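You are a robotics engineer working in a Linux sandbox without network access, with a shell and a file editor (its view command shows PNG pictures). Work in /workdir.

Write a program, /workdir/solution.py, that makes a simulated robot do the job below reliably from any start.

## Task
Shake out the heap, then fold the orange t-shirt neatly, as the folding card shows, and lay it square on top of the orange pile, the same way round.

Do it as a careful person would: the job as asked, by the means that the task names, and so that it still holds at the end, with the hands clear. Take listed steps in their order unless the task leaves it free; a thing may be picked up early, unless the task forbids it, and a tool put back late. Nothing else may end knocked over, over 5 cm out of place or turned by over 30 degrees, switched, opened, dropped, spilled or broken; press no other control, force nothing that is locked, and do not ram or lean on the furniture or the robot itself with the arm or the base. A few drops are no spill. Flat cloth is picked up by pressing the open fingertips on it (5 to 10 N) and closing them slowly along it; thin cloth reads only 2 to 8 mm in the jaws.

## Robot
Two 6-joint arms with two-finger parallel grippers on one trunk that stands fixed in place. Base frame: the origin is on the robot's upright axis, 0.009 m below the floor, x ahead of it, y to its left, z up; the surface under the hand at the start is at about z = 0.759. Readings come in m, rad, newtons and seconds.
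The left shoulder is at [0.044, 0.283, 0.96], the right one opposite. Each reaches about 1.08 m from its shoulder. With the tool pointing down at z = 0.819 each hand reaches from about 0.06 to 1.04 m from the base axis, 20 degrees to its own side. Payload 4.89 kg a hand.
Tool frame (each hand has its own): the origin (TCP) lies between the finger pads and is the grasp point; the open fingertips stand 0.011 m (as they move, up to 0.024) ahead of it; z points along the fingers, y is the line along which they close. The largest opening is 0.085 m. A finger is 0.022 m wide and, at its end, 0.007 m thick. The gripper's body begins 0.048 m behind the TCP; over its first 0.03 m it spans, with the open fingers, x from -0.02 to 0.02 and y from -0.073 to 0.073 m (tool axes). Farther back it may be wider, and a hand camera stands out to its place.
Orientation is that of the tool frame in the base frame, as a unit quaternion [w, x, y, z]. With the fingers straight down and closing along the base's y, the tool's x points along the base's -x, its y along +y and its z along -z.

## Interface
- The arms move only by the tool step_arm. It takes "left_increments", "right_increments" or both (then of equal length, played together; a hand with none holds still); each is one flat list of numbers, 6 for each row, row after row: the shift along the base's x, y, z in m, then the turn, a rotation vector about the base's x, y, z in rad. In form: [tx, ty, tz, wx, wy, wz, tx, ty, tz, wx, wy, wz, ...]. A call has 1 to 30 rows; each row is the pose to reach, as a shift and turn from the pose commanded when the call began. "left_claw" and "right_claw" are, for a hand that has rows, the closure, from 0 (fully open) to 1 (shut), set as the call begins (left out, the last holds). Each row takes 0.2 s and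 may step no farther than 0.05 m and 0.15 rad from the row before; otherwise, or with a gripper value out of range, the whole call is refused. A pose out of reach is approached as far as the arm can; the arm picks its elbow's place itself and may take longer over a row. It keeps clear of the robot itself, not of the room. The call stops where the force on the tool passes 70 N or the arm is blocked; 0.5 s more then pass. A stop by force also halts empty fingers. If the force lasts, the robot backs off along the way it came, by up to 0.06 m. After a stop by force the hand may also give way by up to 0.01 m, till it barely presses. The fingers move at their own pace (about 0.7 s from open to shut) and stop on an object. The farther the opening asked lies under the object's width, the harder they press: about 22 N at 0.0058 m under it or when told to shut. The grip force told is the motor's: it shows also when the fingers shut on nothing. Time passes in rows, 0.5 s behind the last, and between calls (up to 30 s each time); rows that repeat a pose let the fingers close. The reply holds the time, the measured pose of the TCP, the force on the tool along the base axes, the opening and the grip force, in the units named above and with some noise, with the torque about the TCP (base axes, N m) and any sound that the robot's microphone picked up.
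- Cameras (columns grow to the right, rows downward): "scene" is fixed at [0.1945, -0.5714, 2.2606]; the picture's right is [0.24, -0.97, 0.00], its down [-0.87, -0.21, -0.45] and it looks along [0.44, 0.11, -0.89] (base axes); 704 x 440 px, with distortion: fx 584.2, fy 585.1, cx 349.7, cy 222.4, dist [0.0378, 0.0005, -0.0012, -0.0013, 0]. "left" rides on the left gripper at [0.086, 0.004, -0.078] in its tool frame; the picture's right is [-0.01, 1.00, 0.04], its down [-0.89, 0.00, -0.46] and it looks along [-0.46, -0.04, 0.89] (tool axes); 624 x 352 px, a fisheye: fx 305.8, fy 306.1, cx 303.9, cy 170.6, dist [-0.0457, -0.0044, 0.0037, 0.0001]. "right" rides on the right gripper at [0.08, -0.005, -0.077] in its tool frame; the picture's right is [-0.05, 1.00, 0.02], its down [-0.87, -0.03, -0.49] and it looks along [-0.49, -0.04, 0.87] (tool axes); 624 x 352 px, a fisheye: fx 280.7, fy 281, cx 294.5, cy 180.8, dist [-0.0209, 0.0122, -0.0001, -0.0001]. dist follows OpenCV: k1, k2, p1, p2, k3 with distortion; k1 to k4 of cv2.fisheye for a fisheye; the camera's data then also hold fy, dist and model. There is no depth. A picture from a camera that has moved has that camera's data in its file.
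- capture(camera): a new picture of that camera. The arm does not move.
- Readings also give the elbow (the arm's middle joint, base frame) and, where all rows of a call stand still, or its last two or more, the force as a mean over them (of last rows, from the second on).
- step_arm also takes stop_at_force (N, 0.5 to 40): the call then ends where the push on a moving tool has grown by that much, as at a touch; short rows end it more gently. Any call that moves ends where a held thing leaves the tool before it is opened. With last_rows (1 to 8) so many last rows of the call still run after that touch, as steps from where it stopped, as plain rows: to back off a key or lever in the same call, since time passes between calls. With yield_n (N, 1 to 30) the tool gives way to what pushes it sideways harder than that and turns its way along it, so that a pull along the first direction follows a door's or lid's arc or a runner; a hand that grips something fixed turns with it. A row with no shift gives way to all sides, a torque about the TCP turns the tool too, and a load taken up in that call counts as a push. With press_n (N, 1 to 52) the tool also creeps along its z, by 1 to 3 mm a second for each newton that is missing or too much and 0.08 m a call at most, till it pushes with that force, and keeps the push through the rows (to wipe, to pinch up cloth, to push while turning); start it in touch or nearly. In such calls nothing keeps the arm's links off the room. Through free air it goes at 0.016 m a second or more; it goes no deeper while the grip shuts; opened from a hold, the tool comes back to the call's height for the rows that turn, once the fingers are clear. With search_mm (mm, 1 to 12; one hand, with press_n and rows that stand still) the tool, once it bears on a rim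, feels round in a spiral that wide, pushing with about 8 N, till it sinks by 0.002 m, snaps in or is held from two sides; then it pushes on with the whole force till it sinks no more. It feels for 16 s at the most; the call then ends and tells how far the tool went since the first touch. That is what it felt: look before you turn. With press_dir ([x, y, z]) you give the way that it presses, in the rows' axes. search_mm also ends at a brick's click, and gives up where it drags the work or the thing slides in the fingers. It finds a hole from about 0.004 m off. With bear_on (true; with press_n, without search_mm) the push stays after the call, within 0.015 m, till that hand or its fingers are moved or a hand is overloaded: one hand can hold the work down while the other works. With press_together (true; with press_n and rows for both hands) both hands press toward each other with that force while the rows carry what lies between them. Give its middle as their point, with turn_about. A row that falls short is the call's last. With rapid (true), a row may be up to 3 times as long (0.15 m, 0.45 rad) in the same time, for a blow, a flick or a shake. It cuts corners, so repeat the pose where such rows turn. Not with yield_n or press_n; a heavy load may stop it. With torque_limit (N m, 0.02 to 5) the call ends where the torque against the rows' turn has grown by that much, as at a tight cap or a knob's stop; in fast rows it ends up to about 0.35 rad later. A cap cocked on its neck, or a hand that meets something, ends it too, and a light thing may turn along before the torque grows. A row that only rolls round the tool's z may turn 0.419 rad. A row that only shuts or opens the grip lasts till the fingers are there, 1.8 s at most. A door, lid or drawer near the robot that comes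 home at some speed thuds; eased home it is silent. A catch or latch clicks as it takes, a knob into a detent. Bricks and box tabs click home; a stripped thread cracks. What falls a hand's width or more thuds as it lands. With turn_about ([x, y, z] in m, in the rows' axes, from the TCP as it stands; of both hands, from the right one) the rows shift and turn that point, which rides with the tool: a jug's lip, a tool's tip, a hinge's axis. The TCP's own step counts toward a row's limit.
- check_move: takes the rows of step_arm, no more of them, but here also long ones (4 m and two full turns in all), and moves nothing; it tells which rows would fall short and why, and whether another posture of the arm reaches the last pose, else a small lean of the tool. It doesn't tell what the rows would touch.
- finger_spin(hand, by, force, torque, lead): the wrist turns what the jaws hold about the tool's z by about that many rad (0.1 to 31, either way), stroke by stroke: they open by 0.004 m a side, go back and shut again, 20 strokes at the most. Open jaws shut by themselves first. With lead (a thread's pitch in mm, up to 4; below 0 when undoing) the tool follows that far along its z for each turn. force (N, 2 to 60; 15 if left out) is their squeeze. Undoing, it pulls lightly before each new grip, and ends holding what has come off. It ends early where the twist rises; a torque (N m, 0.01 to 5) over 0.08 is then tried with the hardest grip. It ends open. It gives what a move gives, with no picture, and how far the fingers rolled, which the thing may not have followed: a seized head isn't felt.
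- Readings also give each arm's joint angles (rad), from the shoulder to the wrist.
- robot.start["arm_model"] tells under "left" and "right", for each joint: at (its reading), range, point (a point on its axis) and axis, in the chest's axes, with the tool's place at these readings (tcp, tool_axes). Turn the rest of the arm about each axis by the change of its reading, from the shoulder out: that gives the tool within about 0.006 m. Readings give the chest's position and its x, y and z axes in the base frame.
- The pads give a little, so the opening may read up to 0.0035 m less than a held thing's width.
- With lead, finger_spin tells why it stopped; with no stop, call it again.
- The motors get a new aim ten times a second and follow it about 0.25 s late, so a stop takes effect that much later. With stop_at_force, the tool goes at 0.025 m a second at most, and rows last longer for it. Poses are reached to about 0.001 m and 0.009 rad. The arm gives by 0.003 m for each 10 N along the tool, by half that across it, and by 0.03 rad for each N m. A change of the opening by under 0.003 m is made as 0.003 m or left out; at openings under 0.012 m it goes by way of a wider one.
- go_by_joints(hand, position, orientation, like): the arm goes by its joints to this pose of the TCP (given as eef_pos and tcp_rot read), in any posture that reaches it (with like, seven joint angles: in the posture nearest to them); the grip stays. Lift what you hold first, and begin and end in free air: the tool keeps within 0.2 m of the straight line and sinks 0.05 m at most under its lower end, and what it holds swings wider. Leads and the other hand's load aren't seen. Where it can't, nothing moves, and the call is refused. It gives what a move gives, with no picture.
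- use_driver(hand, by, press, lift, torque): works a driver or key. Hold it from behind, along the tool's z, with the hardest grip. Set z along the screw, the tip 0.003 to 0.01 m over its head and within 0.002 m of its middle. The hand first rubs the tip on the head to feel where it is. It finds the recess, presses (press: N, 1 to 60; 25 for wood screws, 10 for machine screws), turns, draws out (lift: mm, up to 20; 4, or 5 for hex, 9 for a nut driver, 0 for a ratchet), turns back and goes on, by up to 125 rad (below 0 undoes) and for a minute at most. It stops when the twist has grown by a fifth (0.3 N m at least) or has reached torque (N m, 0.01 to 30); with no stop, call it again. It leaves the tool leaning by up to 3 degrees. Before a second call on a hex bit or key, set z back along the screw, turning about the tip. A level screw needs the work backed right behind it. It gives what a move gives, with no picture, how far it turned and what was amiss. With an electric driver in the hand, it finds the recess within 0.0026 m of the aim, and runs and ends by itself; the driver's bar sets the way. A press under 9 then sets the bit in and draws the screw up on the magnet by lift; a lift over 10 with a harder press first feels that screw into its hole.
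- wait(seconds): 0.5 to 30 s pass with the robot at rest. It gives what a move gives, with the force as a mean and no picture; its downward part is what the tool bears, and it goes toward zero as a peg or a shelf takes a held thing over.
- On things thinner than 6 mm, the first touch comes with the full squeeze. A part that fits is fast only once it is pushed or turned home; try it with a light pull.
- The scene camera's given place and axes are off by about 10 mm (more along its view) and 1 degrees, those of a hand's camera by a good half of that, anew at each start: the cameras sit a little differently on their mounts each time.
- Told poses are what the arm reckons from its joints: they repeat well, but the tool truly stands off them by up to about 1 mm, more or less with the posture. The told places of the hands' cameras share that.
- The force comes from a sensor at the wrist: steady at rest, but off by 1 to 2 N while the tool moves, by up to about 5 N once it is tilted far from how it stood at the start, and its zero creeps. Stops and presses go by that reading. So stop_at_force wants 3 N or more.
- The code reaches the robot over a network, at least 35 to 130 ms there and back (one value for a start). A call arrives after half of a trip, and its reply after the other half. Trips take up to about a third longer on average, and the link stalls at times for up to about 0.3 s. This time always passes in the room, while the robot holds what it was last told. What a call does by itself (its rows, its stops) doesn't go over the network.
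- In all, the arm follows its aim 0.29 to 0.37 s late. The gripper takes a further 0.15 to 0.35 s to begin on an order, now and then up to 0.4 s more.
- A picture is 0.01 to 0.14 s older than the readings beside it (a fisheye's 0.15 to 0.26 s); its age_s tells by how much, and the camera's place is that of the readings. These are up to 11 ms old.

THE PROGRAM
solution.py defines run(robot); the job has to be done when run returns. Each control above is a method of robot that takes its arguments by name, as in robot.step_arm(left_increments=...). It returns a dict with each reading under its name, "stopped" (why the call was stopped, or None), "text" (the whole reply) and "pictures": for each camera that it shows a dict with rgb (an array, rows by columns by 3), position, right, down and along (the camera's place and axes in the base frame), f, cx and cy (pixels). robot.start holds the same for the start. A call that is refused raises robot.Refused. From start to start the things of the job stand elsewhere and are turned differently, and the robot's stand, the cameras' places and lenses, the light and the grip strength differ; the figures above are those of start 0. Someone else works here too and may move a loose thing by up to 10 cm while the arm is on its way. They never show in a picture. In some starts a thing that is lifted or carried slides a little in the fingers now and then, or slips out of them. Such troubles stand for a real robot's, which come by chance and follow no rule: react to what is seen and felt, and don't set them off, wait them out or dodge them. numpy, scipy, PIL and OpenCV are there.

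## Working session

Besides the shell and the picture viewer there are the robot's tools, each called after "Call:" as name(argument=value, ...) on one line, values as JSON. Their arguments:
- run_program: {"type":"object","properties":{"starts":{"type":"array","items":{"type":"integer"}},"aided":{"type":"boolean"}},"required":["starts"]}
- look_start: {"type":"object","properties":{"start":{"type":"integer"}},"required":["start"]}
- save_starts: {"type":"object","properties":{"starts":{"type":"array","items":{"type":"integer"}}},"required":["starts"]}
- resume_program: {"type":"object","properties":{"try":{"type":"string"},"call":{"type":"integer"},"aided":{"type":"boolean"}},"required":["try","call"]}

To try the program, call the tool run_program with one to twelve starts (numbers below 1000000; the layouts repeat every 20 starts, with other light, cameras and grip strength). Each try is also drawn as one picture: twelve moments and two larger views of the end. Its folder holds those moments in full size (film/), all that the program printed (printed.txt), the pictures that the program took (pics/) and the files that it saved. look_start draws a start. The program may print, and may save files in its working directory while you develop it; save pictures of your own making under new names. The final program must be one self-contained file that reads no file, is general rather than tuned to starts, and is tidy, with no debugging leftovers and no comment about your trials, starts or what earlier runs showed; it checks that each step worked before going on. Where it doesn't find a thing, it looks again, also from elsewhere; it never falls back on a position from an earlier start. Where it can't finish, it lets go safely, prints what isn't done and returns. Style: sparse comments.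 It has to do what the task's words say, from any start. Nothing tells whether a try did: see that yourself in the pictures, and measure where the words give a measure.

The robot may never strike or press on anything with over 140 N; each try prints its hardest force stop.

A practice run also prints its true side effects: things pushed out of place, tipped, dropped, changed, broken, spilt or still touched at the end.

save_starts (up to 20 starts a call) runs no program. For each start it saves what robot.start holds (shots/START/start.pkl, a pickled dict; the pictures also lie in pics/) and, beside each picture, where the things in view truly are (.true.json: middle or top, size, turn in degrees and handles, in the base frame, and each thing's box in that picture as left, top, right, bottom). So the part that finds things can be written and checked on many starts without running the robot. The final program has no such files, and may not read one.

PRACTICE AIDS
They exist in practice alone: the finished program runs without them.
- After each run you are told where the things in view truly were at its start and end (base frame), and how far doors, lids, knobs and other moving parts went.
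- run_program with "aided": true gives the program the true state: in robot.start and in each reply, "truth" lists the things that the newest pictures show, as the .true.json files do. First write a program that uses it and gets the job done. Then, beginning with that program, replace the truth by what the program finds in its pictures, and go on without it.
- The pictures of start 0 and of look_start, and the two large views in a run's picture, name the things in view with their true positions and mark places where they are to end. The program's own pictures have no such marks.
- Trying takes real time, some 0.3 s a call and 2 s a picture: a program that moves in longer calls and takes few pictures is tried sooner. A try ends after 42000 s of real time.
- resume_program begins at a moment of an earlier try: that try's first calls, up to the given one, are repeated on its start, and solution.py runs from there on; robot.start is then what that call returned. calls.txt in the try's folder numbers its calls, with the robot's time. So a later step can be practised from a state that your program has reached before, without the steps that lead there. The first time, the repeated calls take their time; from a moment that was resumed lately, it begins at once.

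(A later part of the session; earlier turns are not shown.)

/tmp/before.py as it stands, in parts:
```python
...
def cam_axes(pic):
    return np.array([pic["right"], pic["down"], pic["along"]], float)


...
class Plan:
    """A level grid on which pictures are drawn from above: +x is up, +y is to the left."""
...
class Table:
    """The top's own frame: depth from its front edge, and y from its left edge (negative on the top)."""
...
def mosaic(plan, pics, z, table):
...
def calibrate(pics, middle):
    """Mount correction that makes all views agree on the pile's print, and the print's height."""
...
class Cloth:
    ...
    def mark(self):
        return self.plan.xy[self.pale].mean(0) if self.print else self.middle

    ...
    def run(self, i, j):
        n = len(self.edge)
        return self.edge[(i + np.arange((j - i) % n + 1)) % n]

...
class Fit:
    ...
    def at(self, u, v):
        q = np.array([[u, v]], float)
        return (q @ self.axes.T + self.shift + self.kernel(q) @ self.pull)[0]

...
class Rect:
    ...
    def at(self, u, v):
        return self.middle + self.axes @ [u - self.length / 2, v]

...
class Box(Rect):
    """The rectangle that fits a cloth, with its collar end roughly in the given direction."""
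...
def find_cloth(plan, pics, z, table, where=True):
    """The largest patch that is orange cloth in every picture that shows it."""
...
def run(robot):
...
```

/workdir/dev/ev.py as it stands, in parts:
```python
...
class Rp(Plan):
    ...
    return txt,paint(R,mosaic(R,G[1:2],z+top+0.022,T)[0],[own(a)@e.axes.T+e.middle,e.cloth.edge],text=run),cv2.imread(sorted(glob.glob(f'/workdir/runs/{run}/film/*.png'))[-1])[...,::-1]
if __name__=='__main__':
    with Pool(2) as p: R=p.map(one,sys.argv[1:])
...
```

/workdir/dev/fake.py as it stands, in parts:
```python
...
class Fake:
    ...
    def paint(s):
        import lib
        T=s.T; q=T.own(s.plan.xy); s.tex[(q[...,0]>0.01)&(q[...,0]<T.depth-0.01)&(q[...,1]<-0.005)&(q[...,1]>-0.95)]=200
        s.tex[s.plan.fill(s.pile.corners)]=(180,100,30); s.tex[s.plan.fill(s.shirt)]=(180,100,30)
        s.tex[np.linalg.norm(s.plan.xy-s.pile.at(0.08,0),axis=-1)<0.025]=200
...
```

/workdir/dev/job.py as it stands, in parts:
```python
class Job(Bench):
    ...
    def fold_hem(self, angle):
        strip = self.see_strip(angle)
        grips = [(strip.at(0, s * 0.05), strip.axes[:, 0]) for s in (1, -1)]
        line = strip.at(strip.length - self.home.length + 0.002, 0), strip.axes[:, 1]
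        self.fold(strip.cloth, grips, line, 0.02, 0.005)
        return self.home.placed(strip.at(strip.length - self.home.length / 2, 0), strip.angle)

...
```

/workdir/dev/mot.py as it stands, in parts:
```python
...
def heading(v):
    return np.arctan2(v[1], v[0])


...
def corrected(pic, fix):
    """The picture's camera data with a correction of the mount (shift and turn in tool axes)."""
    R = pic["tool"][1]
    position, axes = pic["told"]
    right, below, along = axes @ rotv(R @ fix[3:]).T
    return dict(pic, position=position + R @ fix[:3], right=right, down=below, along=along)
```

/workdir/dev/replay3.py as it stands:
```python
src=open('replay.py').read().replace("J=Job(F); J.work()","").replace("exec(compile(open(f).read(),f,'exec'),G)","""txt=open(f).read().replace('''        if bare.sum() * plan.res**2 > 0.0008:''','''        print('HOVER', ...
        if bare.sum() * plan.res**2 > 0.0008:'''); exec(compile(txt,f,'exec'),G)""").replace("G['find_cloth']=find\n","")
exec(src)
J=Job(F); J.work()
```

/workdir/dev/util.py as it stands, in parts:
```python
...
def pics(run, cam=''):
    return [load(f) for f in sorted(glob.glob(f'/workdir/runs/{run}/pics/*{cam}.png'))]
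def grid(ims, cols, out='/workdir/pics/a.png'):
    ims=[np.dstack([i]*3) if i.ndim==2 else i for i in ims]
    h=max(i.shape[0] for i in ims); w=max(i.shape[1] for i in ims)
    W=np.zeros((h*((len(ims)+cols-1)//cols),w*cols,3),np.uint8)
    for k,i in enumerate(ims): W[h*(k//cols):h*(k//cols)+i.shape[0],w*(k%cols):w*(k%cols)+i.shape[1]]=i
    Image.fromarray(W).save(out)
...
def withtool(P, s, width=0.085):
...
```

View /workdir/pics/a.png

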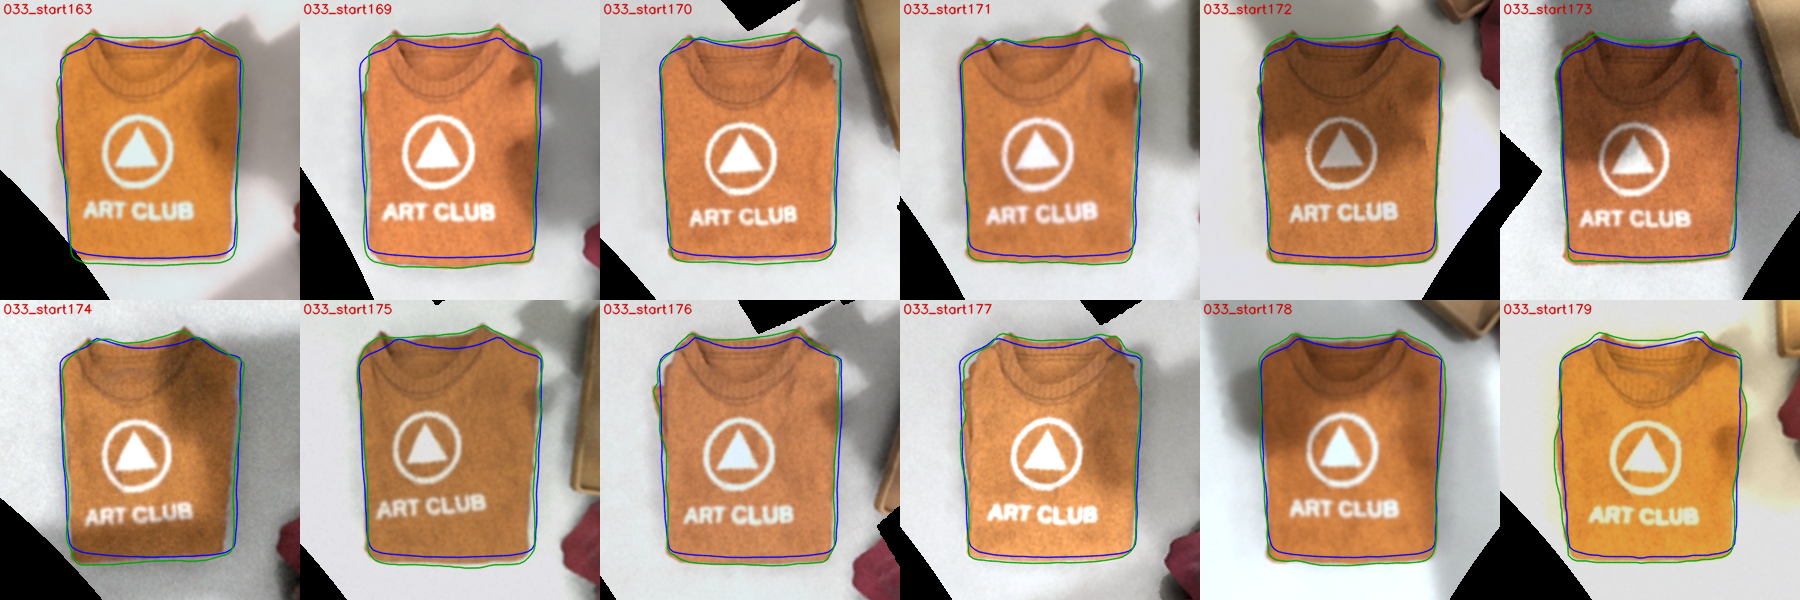

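View /workdir/runs/033_start179/film.png

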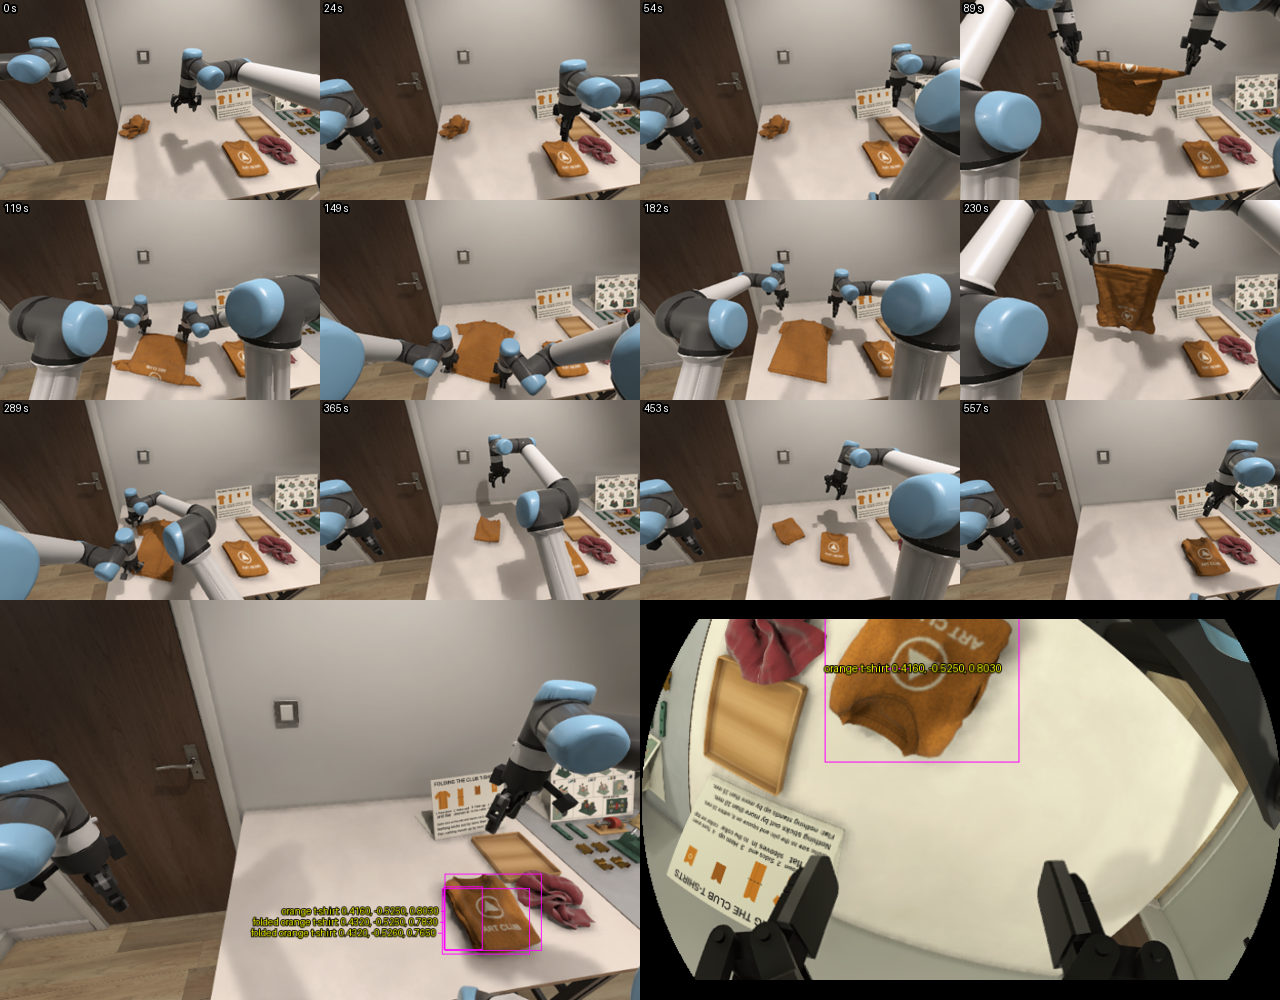

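```bash
cd /workdir/dev && for k in 179 175 169 173; do (timeout 500 python3 replay3.py 033_start$k > /tmp/r$k.txt 2>&1 &) ; done; sleep 1; while pgrep -f replay3.py >/dev/null; do sleep 3; done 2>/dev/null & sleep 150; for k in 179 175 169 173; do echo == $k; grep -v "HOVER.*\[0.0, 0.0" /tmp/r$k.txt; done
```

```text
== 179
box [ 0.423 -0.529] [0.213 0.171] 0.006 1.002
box [ 0.42  -0.529] [0.212 0.175] 0.005 0.994
far look [0.767 0.152 1.13  0.693 0.    0.   ] [0.299 0.242] 0.015
HOVER lift [0.2, 0.0, 0.0, 0.0, 0.0] [ 0.496 -0.035]
HOVER lift [0.3, 0.0, 0.0, 0.0, 0.0] [ 0.523 -0.046]
  diverged s/154_left.png left 0.018
  diverged /155_right.png right 0.015
  diverged /160_right.png left 0.421
  diverged /162_right.png right 0.242
== 175
box [ 0.6   -0.382] [0.209 0.169] 0.006 0.996
box [ 0.596 -0.381] [0.212 0.177] 0.007 0.995
far look [0.752 0.182 1.105 0.741 0.    0.   ] [0.276 0.24 ] 0.015
far look [0.77  0.147 1.134 0.704 0.    0.   ] [0.302 0.241] 0.015
  diverged s/118_left.png left 0.016
  diverged /119_right.png right 0.016
box [0.658 0.129] [0.211 0.161] 0.008 1.007
box [ 0.596 -0.381] [0.21  0.174] 0.008 0.999
box [0.638 0.121] [0.21  0.161] 0.008 1.004
box [ 0.564 -0.276] [0.211 0.172] 0.007 0.994
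box [ 0.568 -0.275] [0.23  0.172] 0.008 1.007
box [ 0.591 -0.377] [0.23  0.171] 0.009 1.013
== 169
box [ 0.473 -0.479] [0.212 0.173] 0.007 1.001
box [ 0.474 -0.478] [0.211 0.175] 0.006 0.997
  diverged s/104_left.png left 0.016
  diverged /105_right.png right 0.016
HOVER fold [0.2, 0.0, 0.0, 0.0, 0.0] [ 0.571 -0.001]
box [0.681 0.009] [0.206 0.162] 0.009 1.008
box [ 0.474 -0.478] [0.212 0.175] 0.008 1.002
box [0.721 0.112] [0.209 0.166] 0.008 1.006
box [ 0.497 -0.13 ] [0.211 0.171] 0.007 1.002
box [ 0.505 -0.129] [0.229 0.176] 0.006 0.994
box [ 0.496 -0.317] [0.232 0.17 ] 0.006 0.996
box [ 0.488 -0.473] [0.232 0.17 ] 0.006 0.99
== 173
box [ 0.541 -0.54 ] [0.206 0.167] 0.008 0.998
box [ 0.549 -0.539] [0.212 0.174] 0.007 0.996
far look [0.84  0.053 1.134 0.566 0.    0.   ] [0.34  0.206] 0.016
HOVER lift [0.2, 0.0, 0.0, 0.0, 0.0] [0.786 0.047]
HOVER fold [0.3, 0.0, 0.0, 0.0, 0.0] [ 0.609 -0.007]
HOVER crease [0.2, 0.0, 0.0, 0.0, 0.0] [ 0.593 -0.05 ]
box [ 0.715 -0.083] [0.213 0.171] 0.006 1.021
box [ 0.549 -0.538] [0.211 0.176] 0.007 0.995
box [0.677 0.042] [0.212 0.171] 0.005 1.013
box [ 0.595 -0.255] [0.212 0.171] 0.007 0.999
box [ 0.593 -0.253] [0.223 0.18 ] 0.005 0.985
box [ 0.567 -0.404] [0.223 0.176] 0.007 0.985
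box [ 0.546 -0.532] [0.222 0.177] 0.007 0.987
```

```bash
cd /workdir/dev && pkill -f replay3.py; ls ../runs/033_start169 ../runs/033_start169/film; cat ev2.py; grep -n "def fold_hem" -A12 job.py; ls *.md *.txt 2>/dev/null
```

```text
../runs/033_start169:
calls.txt
film
film.png
pics
printed.txt
solution.py

../runs/033_start169/film:
00_0s.png
01_23s.png
02_43s.png
03_72s.png
04_98s.png
05_130s.png
06_162s.png
07_210s.png
08_252s.png
09_316s.png
10_375s.png
11_456s.png
"""ev2.py run : every box measurement of a tidy run"""
import sys
from ev import *
run=sys.argv[1]; k=int(run.split('start')[1]); P=withtool(pics(run)[3:],k%20)
z=np.median([p['position'][2] for p in P[-3:]])-0.42; T=Table(P[:4],z)
lev=[abs(p['position'][2]-z-0.42)<0.012 and p['along'][2]<-0.93 for p in P]; pos=[p['position'][:2] for p in P]
ims=[]; hs=[]
for j in range(5,len(P)-1):
    if all(lev[j-1:j+2]) and np.linalg.norm(pos[j]-(pos[j-1]+pos[j+1])/2)<0.01 and np.linalg.norm(pos[j]-pos[j-1])>0.08:
        G=[p for p,l in zip(P[j-1:j+4],lev[j-1:j+4]) if l and np.linalg.norm(p['position'][:2]-pos[j])<0.16]
        plan=Plan(pos[j]-0.17,pos[j]+0.17,0.0015); f=find_cloth(plan,G[1:2],z+0.03,T); pile=f.print>0.001
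        b=Box(find_cloth(plan,G,z+(0.015 if pile else 0.003),T),heading(f.middle-f.mark()) if pile else 0)
        print(G[1]['name'][-13:],len(G),'pile' if pile else 'packet',b.middle.round(3),round(b.angle,2),b.size.round(3),round(b.excess,3),round(b.fill,3))
        R=Rp(b.middle,b.angle,0.15,0.00125); ims.append(paint(R,mosaic(R,G[1:2],z+(0.05 if pile else 0.02),T)[0],[b.cloth.edge,b.corners],text=G[1]['name'][-13:-10]))
        Z,Q=sweep(R,G,np.arange(z,z+0.1,0.002)); hm=cv2.applyColorMap(np.clip((Z-z)/0.1*255,0,255).astype(np.uint8),cv2.COLORMAP_TURBO)[...,::-1].copy(); hm[Q<0.15]=0; hs.append(hm)
grid([np.vstack(x) for x in zip(ims,hs)],7)
196:    def fold_hem(self, angle):
197-        strip = self.see_strip(angle)
198-        grips = [(strip.at(0, s * 0.05), strip.axes[:, 0]) for s in (1, -1)]
199-        line = strip.at(strip.length - self.home.length + 0.002, 0), strip.axes[:, 1]
200-        self.fold(strip.cloth, grips, line, 0.02, 0.005)
201-        return self.home.placed(strip.at(strip.length - self.home.length / 2, 0), strip.angle)
202-
203-    def neat(self, box):
204-        return np.abs(box.size - self.home.size).max() < 0.024 and box.excess < 0.02 and box.fill > 0.963
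205-
206-    def see_packet(self):
207-        self.packet = self.measure(self.packet, 0.003, 0.02, self.pile)
208-        self.around = self.packet.middle
tidy_026.txt
tidy_b.txt
tidy_c.txt
```

```bash
cd /workdir/dev && cat > ev3.py <<'E'
"""ev3.py runs : the packet before the turn-over against the stack after it"""
import sys
from ev import *
def one(run):
    k=int(run.split('start')[1]); P=withtool(pics(run)[3:],k%20)
    for p in P: p['told']=p['position'],cam_axes(p)
    z=np.median([p['position'][2] for p in P[-3:]])-0.42; T=Table(P[:4],z)
    lev=[abs(p['position'][2]-z-0.42)<0.03 and p['along'][2]<-0.8 for p in P]; pos=[p['position'][:2] for p in P]
    js=[j for j in range(5,len(P)-1) if all(lev[j-1:j+2]) and np.linalg.norm(pos[j]-(pos[j-1]+pos[j+1])/2)<0.02 and np.linalg.norm(pos[j]-pos[j-1])>0.08]
    i=next(i for i in range(4,len(P)) if P[i]['position'][2]>z+0.5 and abs(P[i+1]['position'][2]-z-0.35)<0.03)
    j=max(j for j in js if j<i); f=find_cloth(Plan(pos[j]-0.2,pos[j]+0.2,0.0015),P[j:j+1],z+0.037,T)
    fix,top=calibrate(P[i:i+7],np.r_[f.middle,z+0.037]); top-=z
    P=[corrected(p,fix) if p['camera']=='right' else p for p in P]
    B=[]
    for j in js:
        if j<i+12: continue
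        G=[p for p,l in zip(P[j-1:j+4],lev[j-1:j+4]) if l and np.linalg.norm(p['position'][:2]-pos[j])<0.16]
        plan=Plan(pos[j]-0.17,pos[j]+0.17,0.0015); f=find_cloth(plan,G[1:2],z+0.03,T)
        B.append((f.print>0.001,plan,G,f))
    n=max(n for n,b in enumerate(B) if not b[0])
    def box(b,low,hi):
        _,plan,G,f=b; c=find_cloth(plan,G,z+low,T); f=find_cloth(plan,G[1:2],z+hi,T)
        o=Box(c,heading(f.middle-f.mark()) if b[0] else 2.4,f)
        if o.length<o.width: o=Box(c,o.angle+(np.pi/2 if o.angle<2.4 else -np.pi/2),f)
        o.G=G; return o
    pk,pl,st=box(B[n],0.003,0.02),box(B[n+1],0.015,top),box(B[n+2],0.015,top+0.022)
    foot=lambda b:(b.face.mark()-b.at(0,0))@b.axes[:,0]
    u=lambda p:(p-pl.at(0,0))@pl.axes[:,0]
    row=1000*np.array([pk.length,pl.length,st.length,foot(pl),foot(st)-foot(pl),(st.length-foot(st))-(pl.length-foot(pl)),-u(st.at(0,0)),u(st.at(st.length,0))-pl.length,(st.face.mark()-pl.face.mark())@pl.axes[:,1]])
    R=Rp(pk.middle,pk.angle,0.15,0.001)
    return run,row,paint(R,mosaic(R,pk.G[1:2],z+0.02,T)[0],[pk.corners],text=run)
def safe(run):
    try: return one(run)
    except Exception as e: print(run,'skipped',repr(e))
if __name__=='__main__':
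    with Pool(2) as p: R=[r for r in p.map(safe,sys.argv[1:]) if r]
    print('run  packet pile stack | print-foot(pile) grew, print-collar grew | foot over, collar over, print aside')
    for r in R: print(r[0],np.round(r[1]).astype(int))
    A=np.array([r[1] for r in R]); print('mean',A.mean(0).round(1),'\nsd',A.std(0).round(1),'\nmax',A.max(0).round(1))
    grid([r[2] for r in R][-18:],6)
E
timeout 570 python3 ev3.py $(cd ../runs; ls -d 026_* 028_* 030_* 033_* | grep -v 028_start136)
```

```text
run  packet pile stack | print-foot(pile) grew, print-collar grew | foot over, collar over, print aside
026_start120 [209 207 226  74  13   7   7  13   6]
026_start121 [209 213 223  80   2   8  10   0   6]
026_start122 [209 208 220  74   7   6   9   4   6]
026_start123 [213 213 222  76   3   6   8   0  12]
026_start124 [218 212 217  78 -12  17   5   0  -1]
026_start125 [205 212 224  78   3   8   9   3   5]
026_start126 [210 213 225  80  -4  15   8   3   7]
026_start127 [206 211 229  76  14   4   7  11   1]
026_start128 [208 213 223  78   5   4  12  -2   0]
026_start129 [214 211 227  77   9   8   1  16   4]
026_start130 [206 212 226  76  14   0   8   6   7]
026_start131 [213 212 216  75  -2   6   1   3  10]
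028_start132 [209 213 223  76   7   3   8   1   1]
028_start133 [212 213 226  77   9   4   4   9   3]
028_start134 [209 213 219  78  -1   6   9  -3   4]
028_start135 [214 212 228  78  13   3   5  11   7]
028_start137 [208 213 224  76   5   7   5   6   7]
028_start138 [214 208 215  74   0   7   5   1  11]
028_start139 [211 213 223  78   7   4   0  10   4]
028_start144 [214 212 236  77  16   8  17   7  11]
028_start147 [207 210 224  76   9   5   3  11  10]
028_start149 [213 211 226  75  13   2   2  12   2]
028_start150 [207 214 225  76   5   7   8   3   6]
030_start136 [213 213 227  76  16  -2   6   8  -3]
030_start155 [213 210 220  73  14  -4   4   6   4]
030_start156 [204 211 226  75  11   4   9   6   4]
030_start160 [211 206 222  74   6  10   9   6   7]
030_start161 [210 214 219  77  -1   6   7  -2   2]
030_start162 [213 207 217  74   6   4   8   2  -3]
030_start163 [213 210 221  75   3   8   2   9   5]
030_start164 [213 214 222  78   1   7   9  -1   0]
030_start165 [204 213 225  78   9   3   6   5   6]
030_start166 [212 215 225  78   7   4   5   6   9]
030_start167 [210 211 220  75   5   3   4   4   5]
030_start168 [211 212 222  79   2   8   8   3   2]
033_start163 [211 209 222  75   7   6   0  14   9]
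033_start169 [209 211 229  76  11   7   1  17   4]
033_start170 [202 210 224  75   7   7   8   6   5]
033_start171 [210 212 227  76   9   6   8   7   6]
033_start172 [212 212 227  76  10   5   5  10   4]
033_start173 [213 211 223  75   5   6   8   4   9]
033_start174 [208 214 220  78   3   4   5   2  10]
033_start175 [211 211 230  74  21  -2   5  13  16]
033_start176 [207 212 227  74  13   2   7   7   6]
033_start177 [205 214 223  79   6   3   6   3   2]
033_start178 [213 205 227  73  20   2  10  12   8]
033_start179 [205 214 223  79   1   8  10  -1   0]
mean [210.1 211.5 223.7  76.2   6.9   5.3   6.3   5.8   5.3] 
sd [3.3 2.2 4.  1.9 6.2 3.6 3.3 5.  3.9] 
max [217.6 214.7 236.4  80.4  21.2  16.7  16.6  17.4  15.9]
```

View /workdir/pics/a.png

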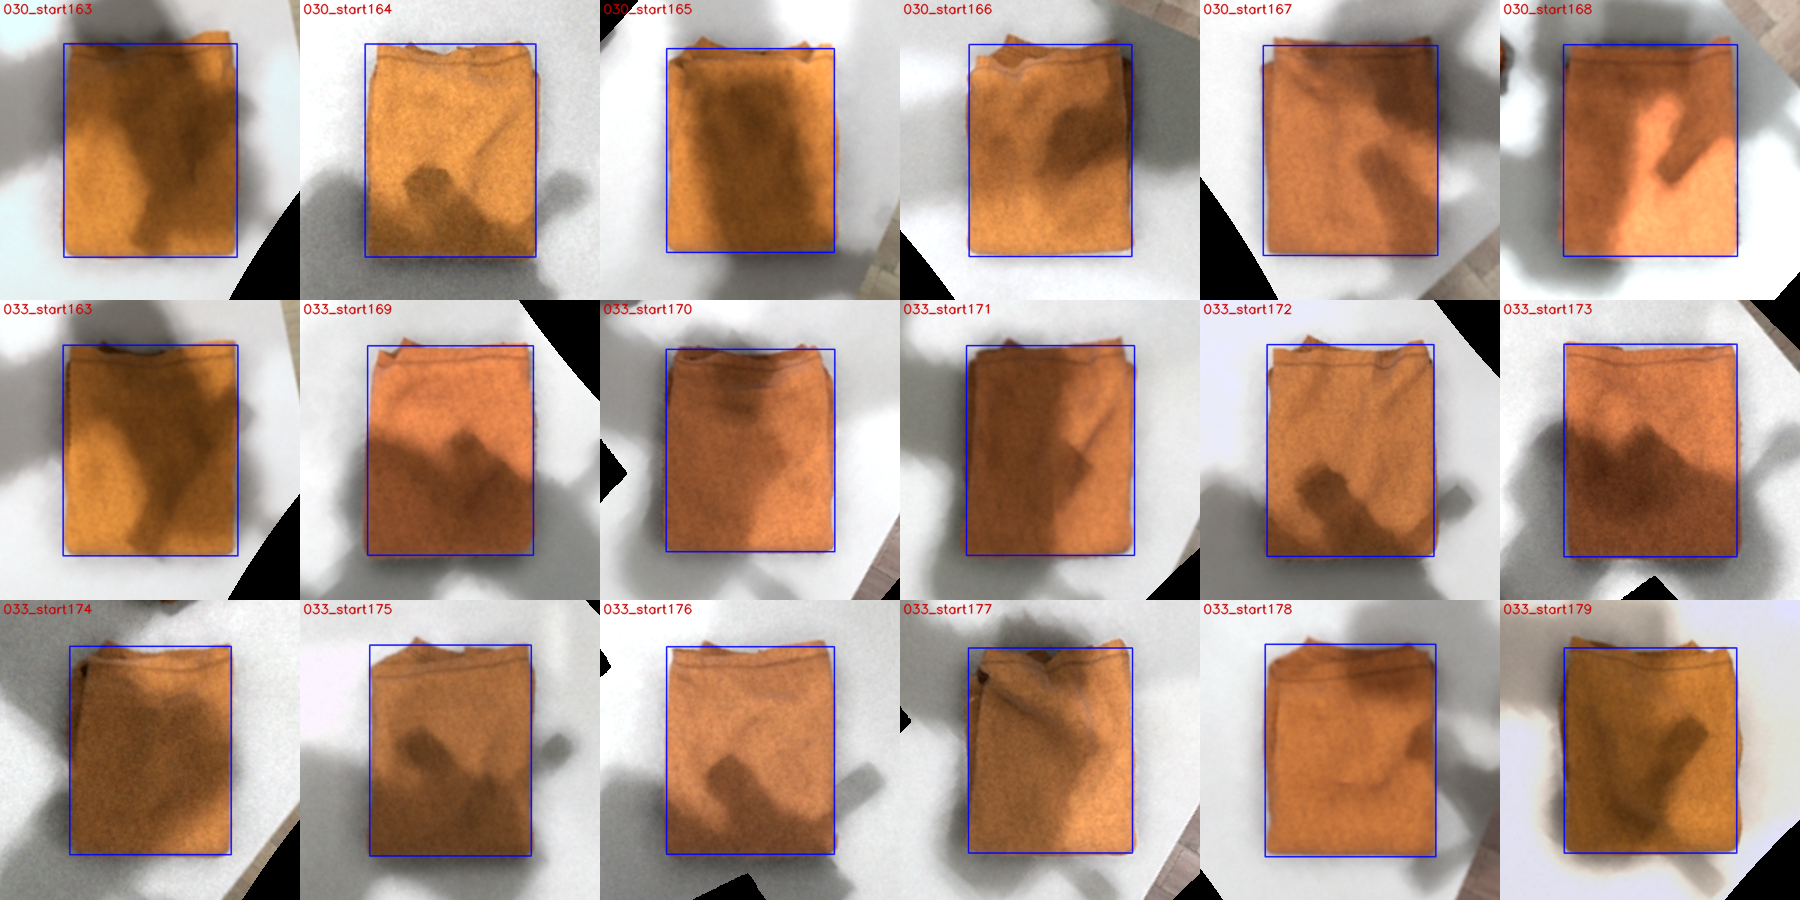

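```bash
cd /workdir && diff -q dev/tidy_c.txt solution.py && echo same
```

```text
same
```

```bash
cd /workdir/dev && python3 - <<'E'
s=open('job.py').read()
s=s.replace('''    def fold_hem(self, angle):
''','''    def fold_hem(self, angle):
        """The hem goes just past the collar, as the fold rolls a little when the packet is turned over."""
''').replace("self.home.length + 0.002, 0)","self.home.length + 0.006, 0)")
open('job.py','w').write(s)
E
python3 tidy.py; diff tidy_c.txt ../solution.py; cp ../solution.py tidy_d.txt
```

```text
1580 lines; 0 over 120
1422a1423
>         """The hem goes just past the collar, as the fold rolls a little when the packet is turned over."""
1425c1426
<         line = strip.at(strip.length - self.home.length + 0.002, 0), strip.axes[:, 1]
---
>         line = strip.at(strip.length - self.home.length + 0.006, 0), strip.axes[:, 1]
```

Call:
run_program(starts=[184,187,189,190,191,192,193,194,195,196,197,198])

```text
start 184: the program ran to its end; ended at 410 s after 225 calls; force stops 0; side effects: none; picture: runs/035_start184/film.png
truly, at the start (base frame, m): orange t-shirt middle [0.737, 0.188, 0.773], its own corners (two of the hem, then the upper outer ends) [[0.816, 0.179, 0.743], [0.743, 0.183, 0.743], [0.705, 0.294, 0.743], [0.778, 0.103, 0.743]], the middle of its top edge [0.658, 0.225, 0.747], 20% lying open
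truly, at the end (base frame, m): orange t-shirt middle [0.372, -0.431, 0.789], its own corners (two of the hem, then the upper outer ends) [[0.455, -0.413, 0.793], [0.448, -0.48, 0.792], [0.404, -0.385, 0.786], [0.404, -0.501, 0.8]], the middle of its top edge [0.49, -0.448, 0.784], 26% lying open; folded orange t-shirt middle [0.391, -0.436, 0.768]; folded orange t-shirt middle [0.391, -0.438, 0.75]
truly, parts that move: light switch rocker turns from -7 (shut) to 7 (open) degrees: 7 at the start, 7 to 7 on the way, 7 at the end; door lever turns from 0 (shut) to 40 (open) degrees: -0 at the start, -0 to -0 on the way, -0 at the end
Done: the t-shirt lies folded on the orange pile.

start 187: the program ran to its end; ended at 452 s after 249 calls; force stops 0; side effects: none; picture: runs/035_start187/film.png
truly, at the start (base frame, m): orange t-shirt middle [0.864, -0.165, 0.772], its own corners (two of the hem, then the upper outer ends) [[0.939, -0.19, 0.741], [0.869, -0.171, 0.741], [0.855, -0.055, 0.741], [0.886, -0.256, 0.741]], the middle of its top edge [0.794, -0.112, 0.745], 20% lying open; folded orange t-shirt middle [0.586, -0.693, 0.77]; folded orange t-shirt middle [0.586, -0.693, 0.75]
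truly, at the end (base frame, m): orange t-shirt middle [0.569, -0.691, 0.787], its own corners (two of the hem, then the upper outer ends) [[0.638, -0.648, 0.794], [0.662, -0.671, 0.782], [0.564, -0.638, 0.781], [0.632, -0.731, 0.798]], the middle of its top edge [0.67, -0.632, 0.783], 26% lying open; folded orange t-shirt middle [0.578, -0.69, 0.766]; folded orange t-shirt middle [0.58, -0.692, 0.748]
truly, parts that move: light switch rocker turns from -7 (shut) to 7 (open) degrees: 7 at the start, 7 to 7 on the way, 7 at the end; door lever turns from 0 (shut) to 40 (open) degrees: -0 at the start, -0 to -0 on the way, -0 at the end
Done: the t-shirt lies folded on the orange pile.

start 189: the program ran to its end; ended at 437 s after 244 calls; force stops 0; side effects: none; picture: runs/035_start189/film.png
truly, at the start (base frame, m): orange t-shirt middle [0.713, 0.055, 0.789], its own corners (two of the hem, then the upper outer ends) [[0.789, 0.033, 0.759], [0.718, 0.049, 0.759], [0.699, 0.164, 0.759], [0.739, -0.036, 0.759]], the middle of its top edge [0.642, 0.104, 0.763], 21% lying open; door lever middle [0.999, 0.488, 1.028], turned to -0.0 degrees (shut 0.0, open 40.0)
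truly, at the end (base frame, m): orange t-shirt middle [0.477, -0.479, 0.804], its own corners (two of the hem, then the upper outer ends) [[0.529, -0.439, 0.809], [0.553, -0.488, 0.811], [0.486, -0.445, 0.805], [0.533, -0.525, 0.811]], the middle of its top edge [0.586, -0.43, 0.8], 28% lying open; folded orange t-shirt middle [0.483, -0.474, 0.784]; folded orange t-shirt middle [0.484, -0.475, 0.766]
truly, parts that move: door lever turns from 0 (shut) to 40 (open) degrees: -0 at the start, -0 to -0 on the way, -0 at the end; light switch rocker turns from -7 (shut) to 7 (open) degrees: 7 at the start, 7 to 7 on the way, 7 at the end
Done: the t-shirt lies folded on the orange pile.

start 190: the program ran to its end; ended at 1426 s after 730 calls; force stops 0; side effects: none; picture: runs/035_start190/film.png
truly, at the start (base frame, m): orange t-shirt middle [0.773, -0.133, 0.787], its own corners (two of the hem, then the upper outer ends) [[0.849, -0.158, 0.757], [0.778, -0.139, 0.757], [0.765, -0.023, 0.757], [0.795, -0.224, 0.757]], the middle of its top edge [0.704, -0.08, 0.761], 21% lying open; folded orange t-shirt middle [0.512, -0.65, 0.786]; folded orange t-shirt middle [0.512, -0.65, 0.766]
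truly, at the end (base frame, m): orange t-shirt middle [0.502, -0.642, 0.799], its own corners (two of the hem, then the upper outer ends) [[0.592, -0.648, 0.797], [0.553, -0.683, 0.789], [0.557, -0.67, 0.806], [0.543, -0.686, 0.807]], the middle of its top edge [0.61, -0.666, 0.796], 26% lying open; folded orange t-shirt middle [0.504, -0.645, 0.778]; folded orange t-shirt middle [0.507, -0.649, 0.763]
truly, parts that move: light switch rocker turns from -7 (shut) to 7 (open) degrees: 7 at the start, 7 to 7 on the way, 7 at the end; door lever turns from 0 (shut) to 40 (open) degrees: -0 at the start, -0 to -0 on the way, -0 at the end
Done: the t-shirt lies folded on the orange pile.

start 191: the program ran to its end; ended at 421 s after 234 calls; force stops 0; side effects: none; picture: runs/035_start191/film.png
truly, at the start (base frame, m): orange t-shirt middle [0.749, -0.07, 0.781], its own corners (two of the hem, then the upper outer ends) [[0.824, -0.044, 0.75], [0.757, -0.072, 0.75], [0.675, 0.011, 0.75], [0.823, -0.129, 0.75]], the middle of its top edge [0.663, -0.072, 0.754], 20% lying open; folded orange t-shirt middle [0.531, -0.609, 0.779]; folded orange t-shirt middle [0.531, -0.609, 0.759]
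truly, at the end (base frame, m): orange t-shirt middle [0.515, -0.592, 0.797], its own corners (two of the hem, then the upper outer ends) [[0.588, -0.561, 0.801], [0.589, -0.626, 0.794], [0.559, -0.539, 0.8], [0.546, -0.667, 0.806]], the middle of its top edge [0.633, -0.591, 0.792], 25% lying open; folded orange t-shirt middle [0.52, -0.599, 0.775]; folded orange t-shirt middle [0.521, -0.601, 0.757]
truly, parts that move: light switch rocker turns from -7 (shut) to 7 (open) degrees: 7 at the start, 7 to 7 on the way, 7 at the end; door lever turns from 0 (shut) to 40 (open) degrees: -0 at the start, -0 to -0 on the way, -0 at the end
Done: the t-shirt lies folded on the orange pile.

start 192: the program ran to its end; ended at 499 s after 278 calls; force stops 0; side effects: none; picture: runs/035_start192/film.png
truly, at the start (base frame, m): orange t-shirt middle [0.706, 0.206, 0.784], its own corners (two of the hem, then the upper outer ends) [[0.783, 0.186, 0.754], [0.712, 0.2, 0.754], [0.689, 0.315, 0.754], [0.735, 0.116, 0.754]], the middle of its top edge [0.633, 0.253, 0.758], 20% lying open; folded orange t-shirt middle [0.456, -0.358, 0.783]; folded orange t-shirt middle [0.456, -0.358, 0.763]
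truly, at the end (base frame, m): orange t-shirt middle [0.447, -0.346, 0.799], its own corners (two of the hem, then the upper outer ends) [[0.54, -0.361, 0.796], [0.508, -0.417, 0.799], [0.503, -0.331, 0.8], [0.496, -0.373, 0.813]], the middle of its top edge [0.545, -0.407, 0.795], 26% lying open; folded orange t-shirt middle [0.459, -0.353, 0.779]; folded orange t-shirt middle [0.459, -0.355, 0.761]; red drape middle [0.427, -0.63, 0.771], its own corners [[0.393, -0.616, 0.753], [0.351, -0.687, 0.77], [0.503, -0.684, 0.753], [0.443, -0.54, 0.753]], 28% lying open
truly, parts that move: light switch rocker turns from -7 (shut) to 7 (open) degrees: 7 at the start, 7 to 7 on the way, 7 at the end; door lever turns from 0 (shut) to 40 (open) degrees: -0 at the start, -0 to -0 on the way, -0 at the end
Done: the t-shirt lies folded on the orange pile.

start 193: the program ran to its end; ended at 456 s after 239 calls; force stops 0; side effects: none; picture: runs/035_start193/film.png
truly, at the start (base frame, m): orange t-shirt middle [0.783, 0.036, 0.782], its own corners (two of the hem, then the upper outer ends) [[0.862, 0.032, 0.752], [0.789, 0.032, 0.752], [0.744, 0.139, 0.752], [0.829, -0.046, 0.752]], the middle of its top edge [0.702, 0.067, 0.756], 21% lying open
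truly, at the end (base frame, m): orange t-shirt middle [0.537, -0.532, 0.798], its own corners (two of the hem, then the upper outer ends) [[0.651, -0.534, 0.795], [0.608, -0.586, 0.807], [0.589, -0.51, 0.797], [0.549, -0.603, 0.801]], the middle of its top edge [0.639, -0.578, 0.793], 27% lying open; folded orange t-shirt middle [0.547, -0.535, 0.777]; folded orange t-shirt middle [0.548, -0.537, 0.759]
truly, parts that move: light switch rocker turns from -7 (shut) to 7 (open) degrees: 7 at the start, 7 to 7 on the way, 7 at the end; door lever turns from 0 (shut) to 40 (open) degrees: -0 at the start, -0 to -0 on the way, -0 at the end
Done: the t-shirt lies folded on the orange pile.

start 194: the program ran to its end; ended at 451 s after 247 calls; force stops 0; side effects: none; picture: runs/035_start194/film.png
truly, at the start (base frame, m): orange t-shirt middle [0.783, -0.22, 0.779], its own corners (two of the hem, then the upper outer ends) [[0.861, -0.23, 0.749], [0.789, -0.225, 0.749], [0.751, -0.115, 0.749], [0.823, -0.306, 0.749]], the middle of its top edge [0.704, -0.184, 0.753], 20% lying open
truly, at the end (base frame, m): orange t-shirt middle [0.493, -0.825, 0.793], its own corners (two of the hem, then the upper outer ends) [[0.565, -0.748, 0.795], [0.599, -0.789, 0.797], [0.48, -0.765, 0.788], [0.553, -0.872, 0.797]], the middle of its top edge [0.585, -0.76, 0.795], 26% lying open; folded orange t-shirt middle [0.505, -0.82, 0.773]; folded orange t-shirt middle [0.507, -0.821, 0.756]
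truly, parts that move: light switch rocker turns from -7 (shut) to 7 (open) degrees: 7 at the start, 7 to 7 on the way, 7 at the end; door lever turns from 0 (shut) to 40 (open) degrees: -0 at the start, -0 to -0 on the way, -0 at the end
Done: the t-shirt lies folded on the orange pile.

start 195: the program ran to its end; ended at 444 s after 235 calls; force stops 0; side effects: none; picture: runs/035_start195/film.png
truly, at the start (base frame, m): orange t-shirt middle [0.811, 0.252, 0.783], its own corners (two of the hem, then the upper outer ends) [[0.877, 0.297, 0.753], [0.819, 0.253, 0.752], [0.719, 0.312, 0.752], [0.897, 0.214, 0.752]], the middle of its top edge [0.728, 0.229, 0.756], 20% lying open; folded orange t-shirt middle [0.602, -0.38, 0.781]; folded orange t-shirt middle [0.602, -0.38, 0.761]
truly, at the end (base frame, m): orange t-shirt middle [0.587, -0.383, 0.797], its own corners (two of the hem, then the upper outer ends) [[0.675, -0.325, 0.798], [0.665, -0.384, 0.801], [0.6, -0.331, 0.796], [0.636, -0.449, 0.802]], the middle of its top edge [0.7, -0.346, 0.796], 26% lying open; folded orange t-shirt middle [0.594, -0.381, 0.777]; folded orange t-shirt middle [0.596, -0.382, 0.759]; red drape middle [0.498, -0.632, 0.77], its own corners [[0.463, -0.621, 0.752], [0.427, -0.695, 0.768], [0.578, -0.681, 0.752], [0.508, -0.542, 0.752]], 28% lying open
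truly, parts that move: light switch rocker turns from -7 (shut) to 7 (open) degrees: 7 at the start, 7 to 7 on the way, 7 at the end; door lever turns from 0 (shut) to 40 (open) degrees: -0 at the start, -0 to -0 on the way, -0 at the end
Done: the t-shirt lies folded on the orange pile.

start 196: the program ran to its end; ended at 490 s after 252 calls; force stops 0; side effects: none; picture: runs/035_start196/film.png
truly, at the start (base frame, m): orange t-shirt middle [0.807, 0.24, 0.788], its own corners (two of the hem, then the upper outer ends) [[0.878, 0.275, 0.758], [0.815, 0.239, 0.758], [0.723, 0.311, 0.758], [0.888, 0.191, 0.758]], the middle of its top edge [0.721, 0.228, 0.762], 20% lying open; folded orange t-shirt middle [0.571, -0.373, 0.786]
truly, at the end (base frame, m): orange t-shirt middle [0.555, -0.382, 0.806], its own corners (two of the hem, then the upper outer ends) [[0.619, -0.327, 0.799], [0.639, -0.376, 0.799], [0.578, -0.347, 0.814], [0.578, -0.368, 0.809]], the middle of its top edge [0.662, -0.326, 0.799], 26% lying open; folded orange t-shirt middle [0.567, -0.376, 0.784]; folded orange t-shirt middle [0.568, -0.377, 0.765]; red drape middle [0.469, -0.636, 0.775], its own corners [[0.435, -0.623, 0.757], [0.396, -0.696, 0.774], [0.548, -0.687, 0.757], [0.483, -0.545, 0.757]], 28% lying open
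truly, parts that move: light switch rocker turns from -7 (shut) to 7 (open) degrees: 7 at the start, 7 to 7 on the way, 7 at the end; door lever turns from 0 (shut) to 40 (open) degrees: -0 at the start, -0 to -0 on the way, -0 at the end
Done: the t-shirt lies folded on the orange pile.

start 197: the program ran to its end; ended at 594 s after 305 calls; force stops 0; side effects: none; picture: runs/035_start197/film.png
truly, at the start (base frame, m): orange t-shirt middle [0.859, -0.137, 0.785], its own corners (two of the hem, then the upper outer ends) [[0.938, -0.139, 0.755], [0.865, -0.141, 0.755], [0.817, -0.035, 0.755], [0.907, -0.218, 0.755]], the middle of its top edge [0.777, -0.108, 0.759], 21% lying open; folded orange t-shirt middle [0.45, -0.612, 0.783]
truly, at the end (base frame, m): orange t-shirt middle [0.436, -0.613, 0.802], its own corners (two of the hem, then the upper outer ends) [[0.513, -0.535, 0.798], [0.539, -0.618, 0.803], [0.438, -0.544, 0.798], [0.483, -0.612, 0.817]], the middle of its top edge [0.528, -0.543, 0.797], 27% lying open; folded orange t-shirt middle [0.448, -0.609, 0.78]; folded orange t-shirt middle [0.449, -0.61, 0.762]
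truly, parts that move: light switch rocker turns from -7 (shut) to 7 (open) degrees: 7 at the start, 7 to 7 on the way, 7 at the end; door lever turns from 0 (shut) to 40 (open) degrees: -0 at the start, -0 to -0 on the way, -0 at the end
Done: the t-shirt lies folded on the orange pile.

start 198: the program ran to its end; ended at 487 s after 248 calls; force stops 0; side effects: none; picture: runs/035_start198/film.png
truly, at the start (base frame, m): orange t-shirt middle [0.864, -0.203, 0.786], its own corners (two of the hem, then the upper outer ends) [[0.934, -0.165, 0.756], [0.872, -0.204, 0.756], [0.777, -0.135, 0.756], [0.946, -0.249, 0.756]], the middle of its top edge [0.779, -0.219, 0.76], 21% lying open; folded orange t-shirt middle [0.618, -0.752, 0.785]
truly, at the end (base frame, m): orange t-shirt middle [0.611, -0.733, 0.803], its own corners (two of the hem, then the upper outer ends) [[0.676, -0.779, 0.803], [0.644, -0.809, 0.801], [0.649, -0.719, 0.795], [0.597, -0.811, 0.814]], the middle of its top edge [0.694, -0.813, 0.797], 26% lying open; folded orange t-shirt middle [0.613, -0.741, 0.78]; folded orange t-shirt middle [0.615, -0.744, 0.763]
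truly, parts that move: light switch rocker turns from -7 (shut) to 7 (open) degrees: 7 at the start, 7 to 7 on the way, 7 at the end; door lever turns from 0 (shut) to 40 (open) degrees: -0 at the start, -0 to -0 on the way, -0 at the end
Done: the t-shirt lies folded on the orange pile.
```

Call:
save_starts(starts=[184,187,189,190,191,192,193,194,195,196,197,198])

```text
shots/184: start.pkl, pics/000_scene.true.json, pics/000_right.true.json, pics/000_left.true.json
shots/187: start.pkl, pics/000_scene.true.json, pics/000_right.true.json, pics/000_left.true.json
shots/189: start.pkl, pics/000_scene.true.json, pics/000_right.true.json, pics/000_left.true.json
shots/190: start.pkl, pics/000_scene.true.json, pics/000_right.true.json, pics/000_left.true.json
shots/191: start.pkl, pics/000_scene.true.json, pics/000_right.true.json, pics/000_left.true.json
shots/192: start.pkl, pics/000_scene.true.json, pics/000_right.true.json, pics/000_left.true.json
shots/193: start.pkl, pics/000_scene.true.json, pics/000_right.true.json, pics/000_left.true.json
shots/194: start.pkl, pics/000_scene.true.json, pics/000_right.true.json, pics/000_left.true.json
shots/195: start.pkl, pics/000_scene.true.json, pics/000_right.true.json, pics/000_left.true.json
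shots/196: start.pkl, pics/000_scene.true.json, pics/000_right.true.json, pics/000_left.true.json
shots/197: start.pkl, pics/000_scene.true.json, pics/000_right.true.json, pics/000_left.true.json
shots/198: start.pkl, pics/000_scene.true.json, pics/000_right.true.json, pics/000_left.true.json
```

```bash
cd /workdir/dev && python3 ev3.py $(cd ../runs; ls -d 035_*); python3 ev.py $(cd ../runs; ls -d 035_*)
```

```text
run  packet pile stack | print-foot(pile) grew, print-collar grew | foot over, collar over, print aside
035_start184 [206 215 225  77   3   7  11  -2   8]
035_start187 [208 211 217  76   1   5   1   5   9]
035_start189 [211 210 224  76   8   5   2  12  11]
035_start190 [207 208 222  75  15  -1   7   7   6]
035_start191 [213 211 226  76   7   8   1  13  16]
035_start192 [209 213 217  75  -1   5   4   0  -1]
035_start193 [213 212 220  77   5   3   5   3   5]
035_start194 [215 215 218  80  -5   8   6  -3   9]
035_start195 [216 211 224  75  12   0   2  11  11]
035_start196 [210 211 227  73  15   0   7   8   7]
035_start197 [214 213 223  78  -1  11   7   3   6]
035_start198 [209 206 222  74  10   5   7   8  12]
mean [210.7 211.4 221.9  76.    5.8   4.7   5.    5.5   8.2] 
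sd [3.  2.4 3.2 1.7 6.5 3.5 3.1 5.1 4. ] 
max [215.6 215.1 226.5  79.6  15.5  10.9  11.5  13.5  16.2]
035_start184 pile [212, 176] stack [222, 175] extent grew [11, 5] moved 6 turned -2 print off [-2, 6] top 5/50/98% [22, 28, 54]
035_start187 pile [213, 175] stack [220, 171] extent grew [10, -2] moved 7 turned -3 print off [2, 11] top 5/50/98% [22, 32, 54]
035_start189 pile [212, 176] stack [225, 182] extent grew [11, 10] moved 14 turned 3 print off [2, 15] top 5/50/98% [19, 27, 35]
035_start190 pile [212, 174] stack [223, 173] extent grew [19, 7] moved 5 turned -2 print off [9, 9] top 5/50/98% [15, 25, 51]
035_start191 pile [211, 176] stack [226, 174] extent grew [15, 7] moved 12 turned -2 print off [0, 14] top 5/50/98% [24, 32, 42]
035_start192 pile [212, 178] stack [220, 181] extent grew [7, 5] moved 4 turned -1 print off [-5, 3] top 5/50/98% [12, 22, 34]
035_start193 pile [212, 174] stack [222, 178] extent grew [9, 10] moved 7 turned -2 print off [2, 8] top 5/50/98% [23, 31, 39]
035_start194 pile [213, 176] stack [219, 172] extent grew [9, -4] moved 8 turned -3 print off [-8, 7] top 5/50/98% [16, 22, 50]
035_start195 pile [211, 173] stack [223, 175] extent grew [13, 5] moved 4 turned -2 print off [1, 9] top 5/50/98% [24, 32, 44]
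035_start196 pile [213, 175] stack [229, 167] extent grew [17, -1] moved 5 turned -1 print off [5, 12] top 5/50/98% [15, 29, 41]
035_start197 pile [210, 175] stack [223, 179] extent grew [12, 20] moved 3 turned -4 print off [-6, 8] top 5/50/98% [17, 23, 35]
035_start198 pile [212, 173] stack [216, 180] extent grew [4, 8] moved 7 turned 2 print off [-2, 8] top 5/50/98% [20, 30, 42]
```

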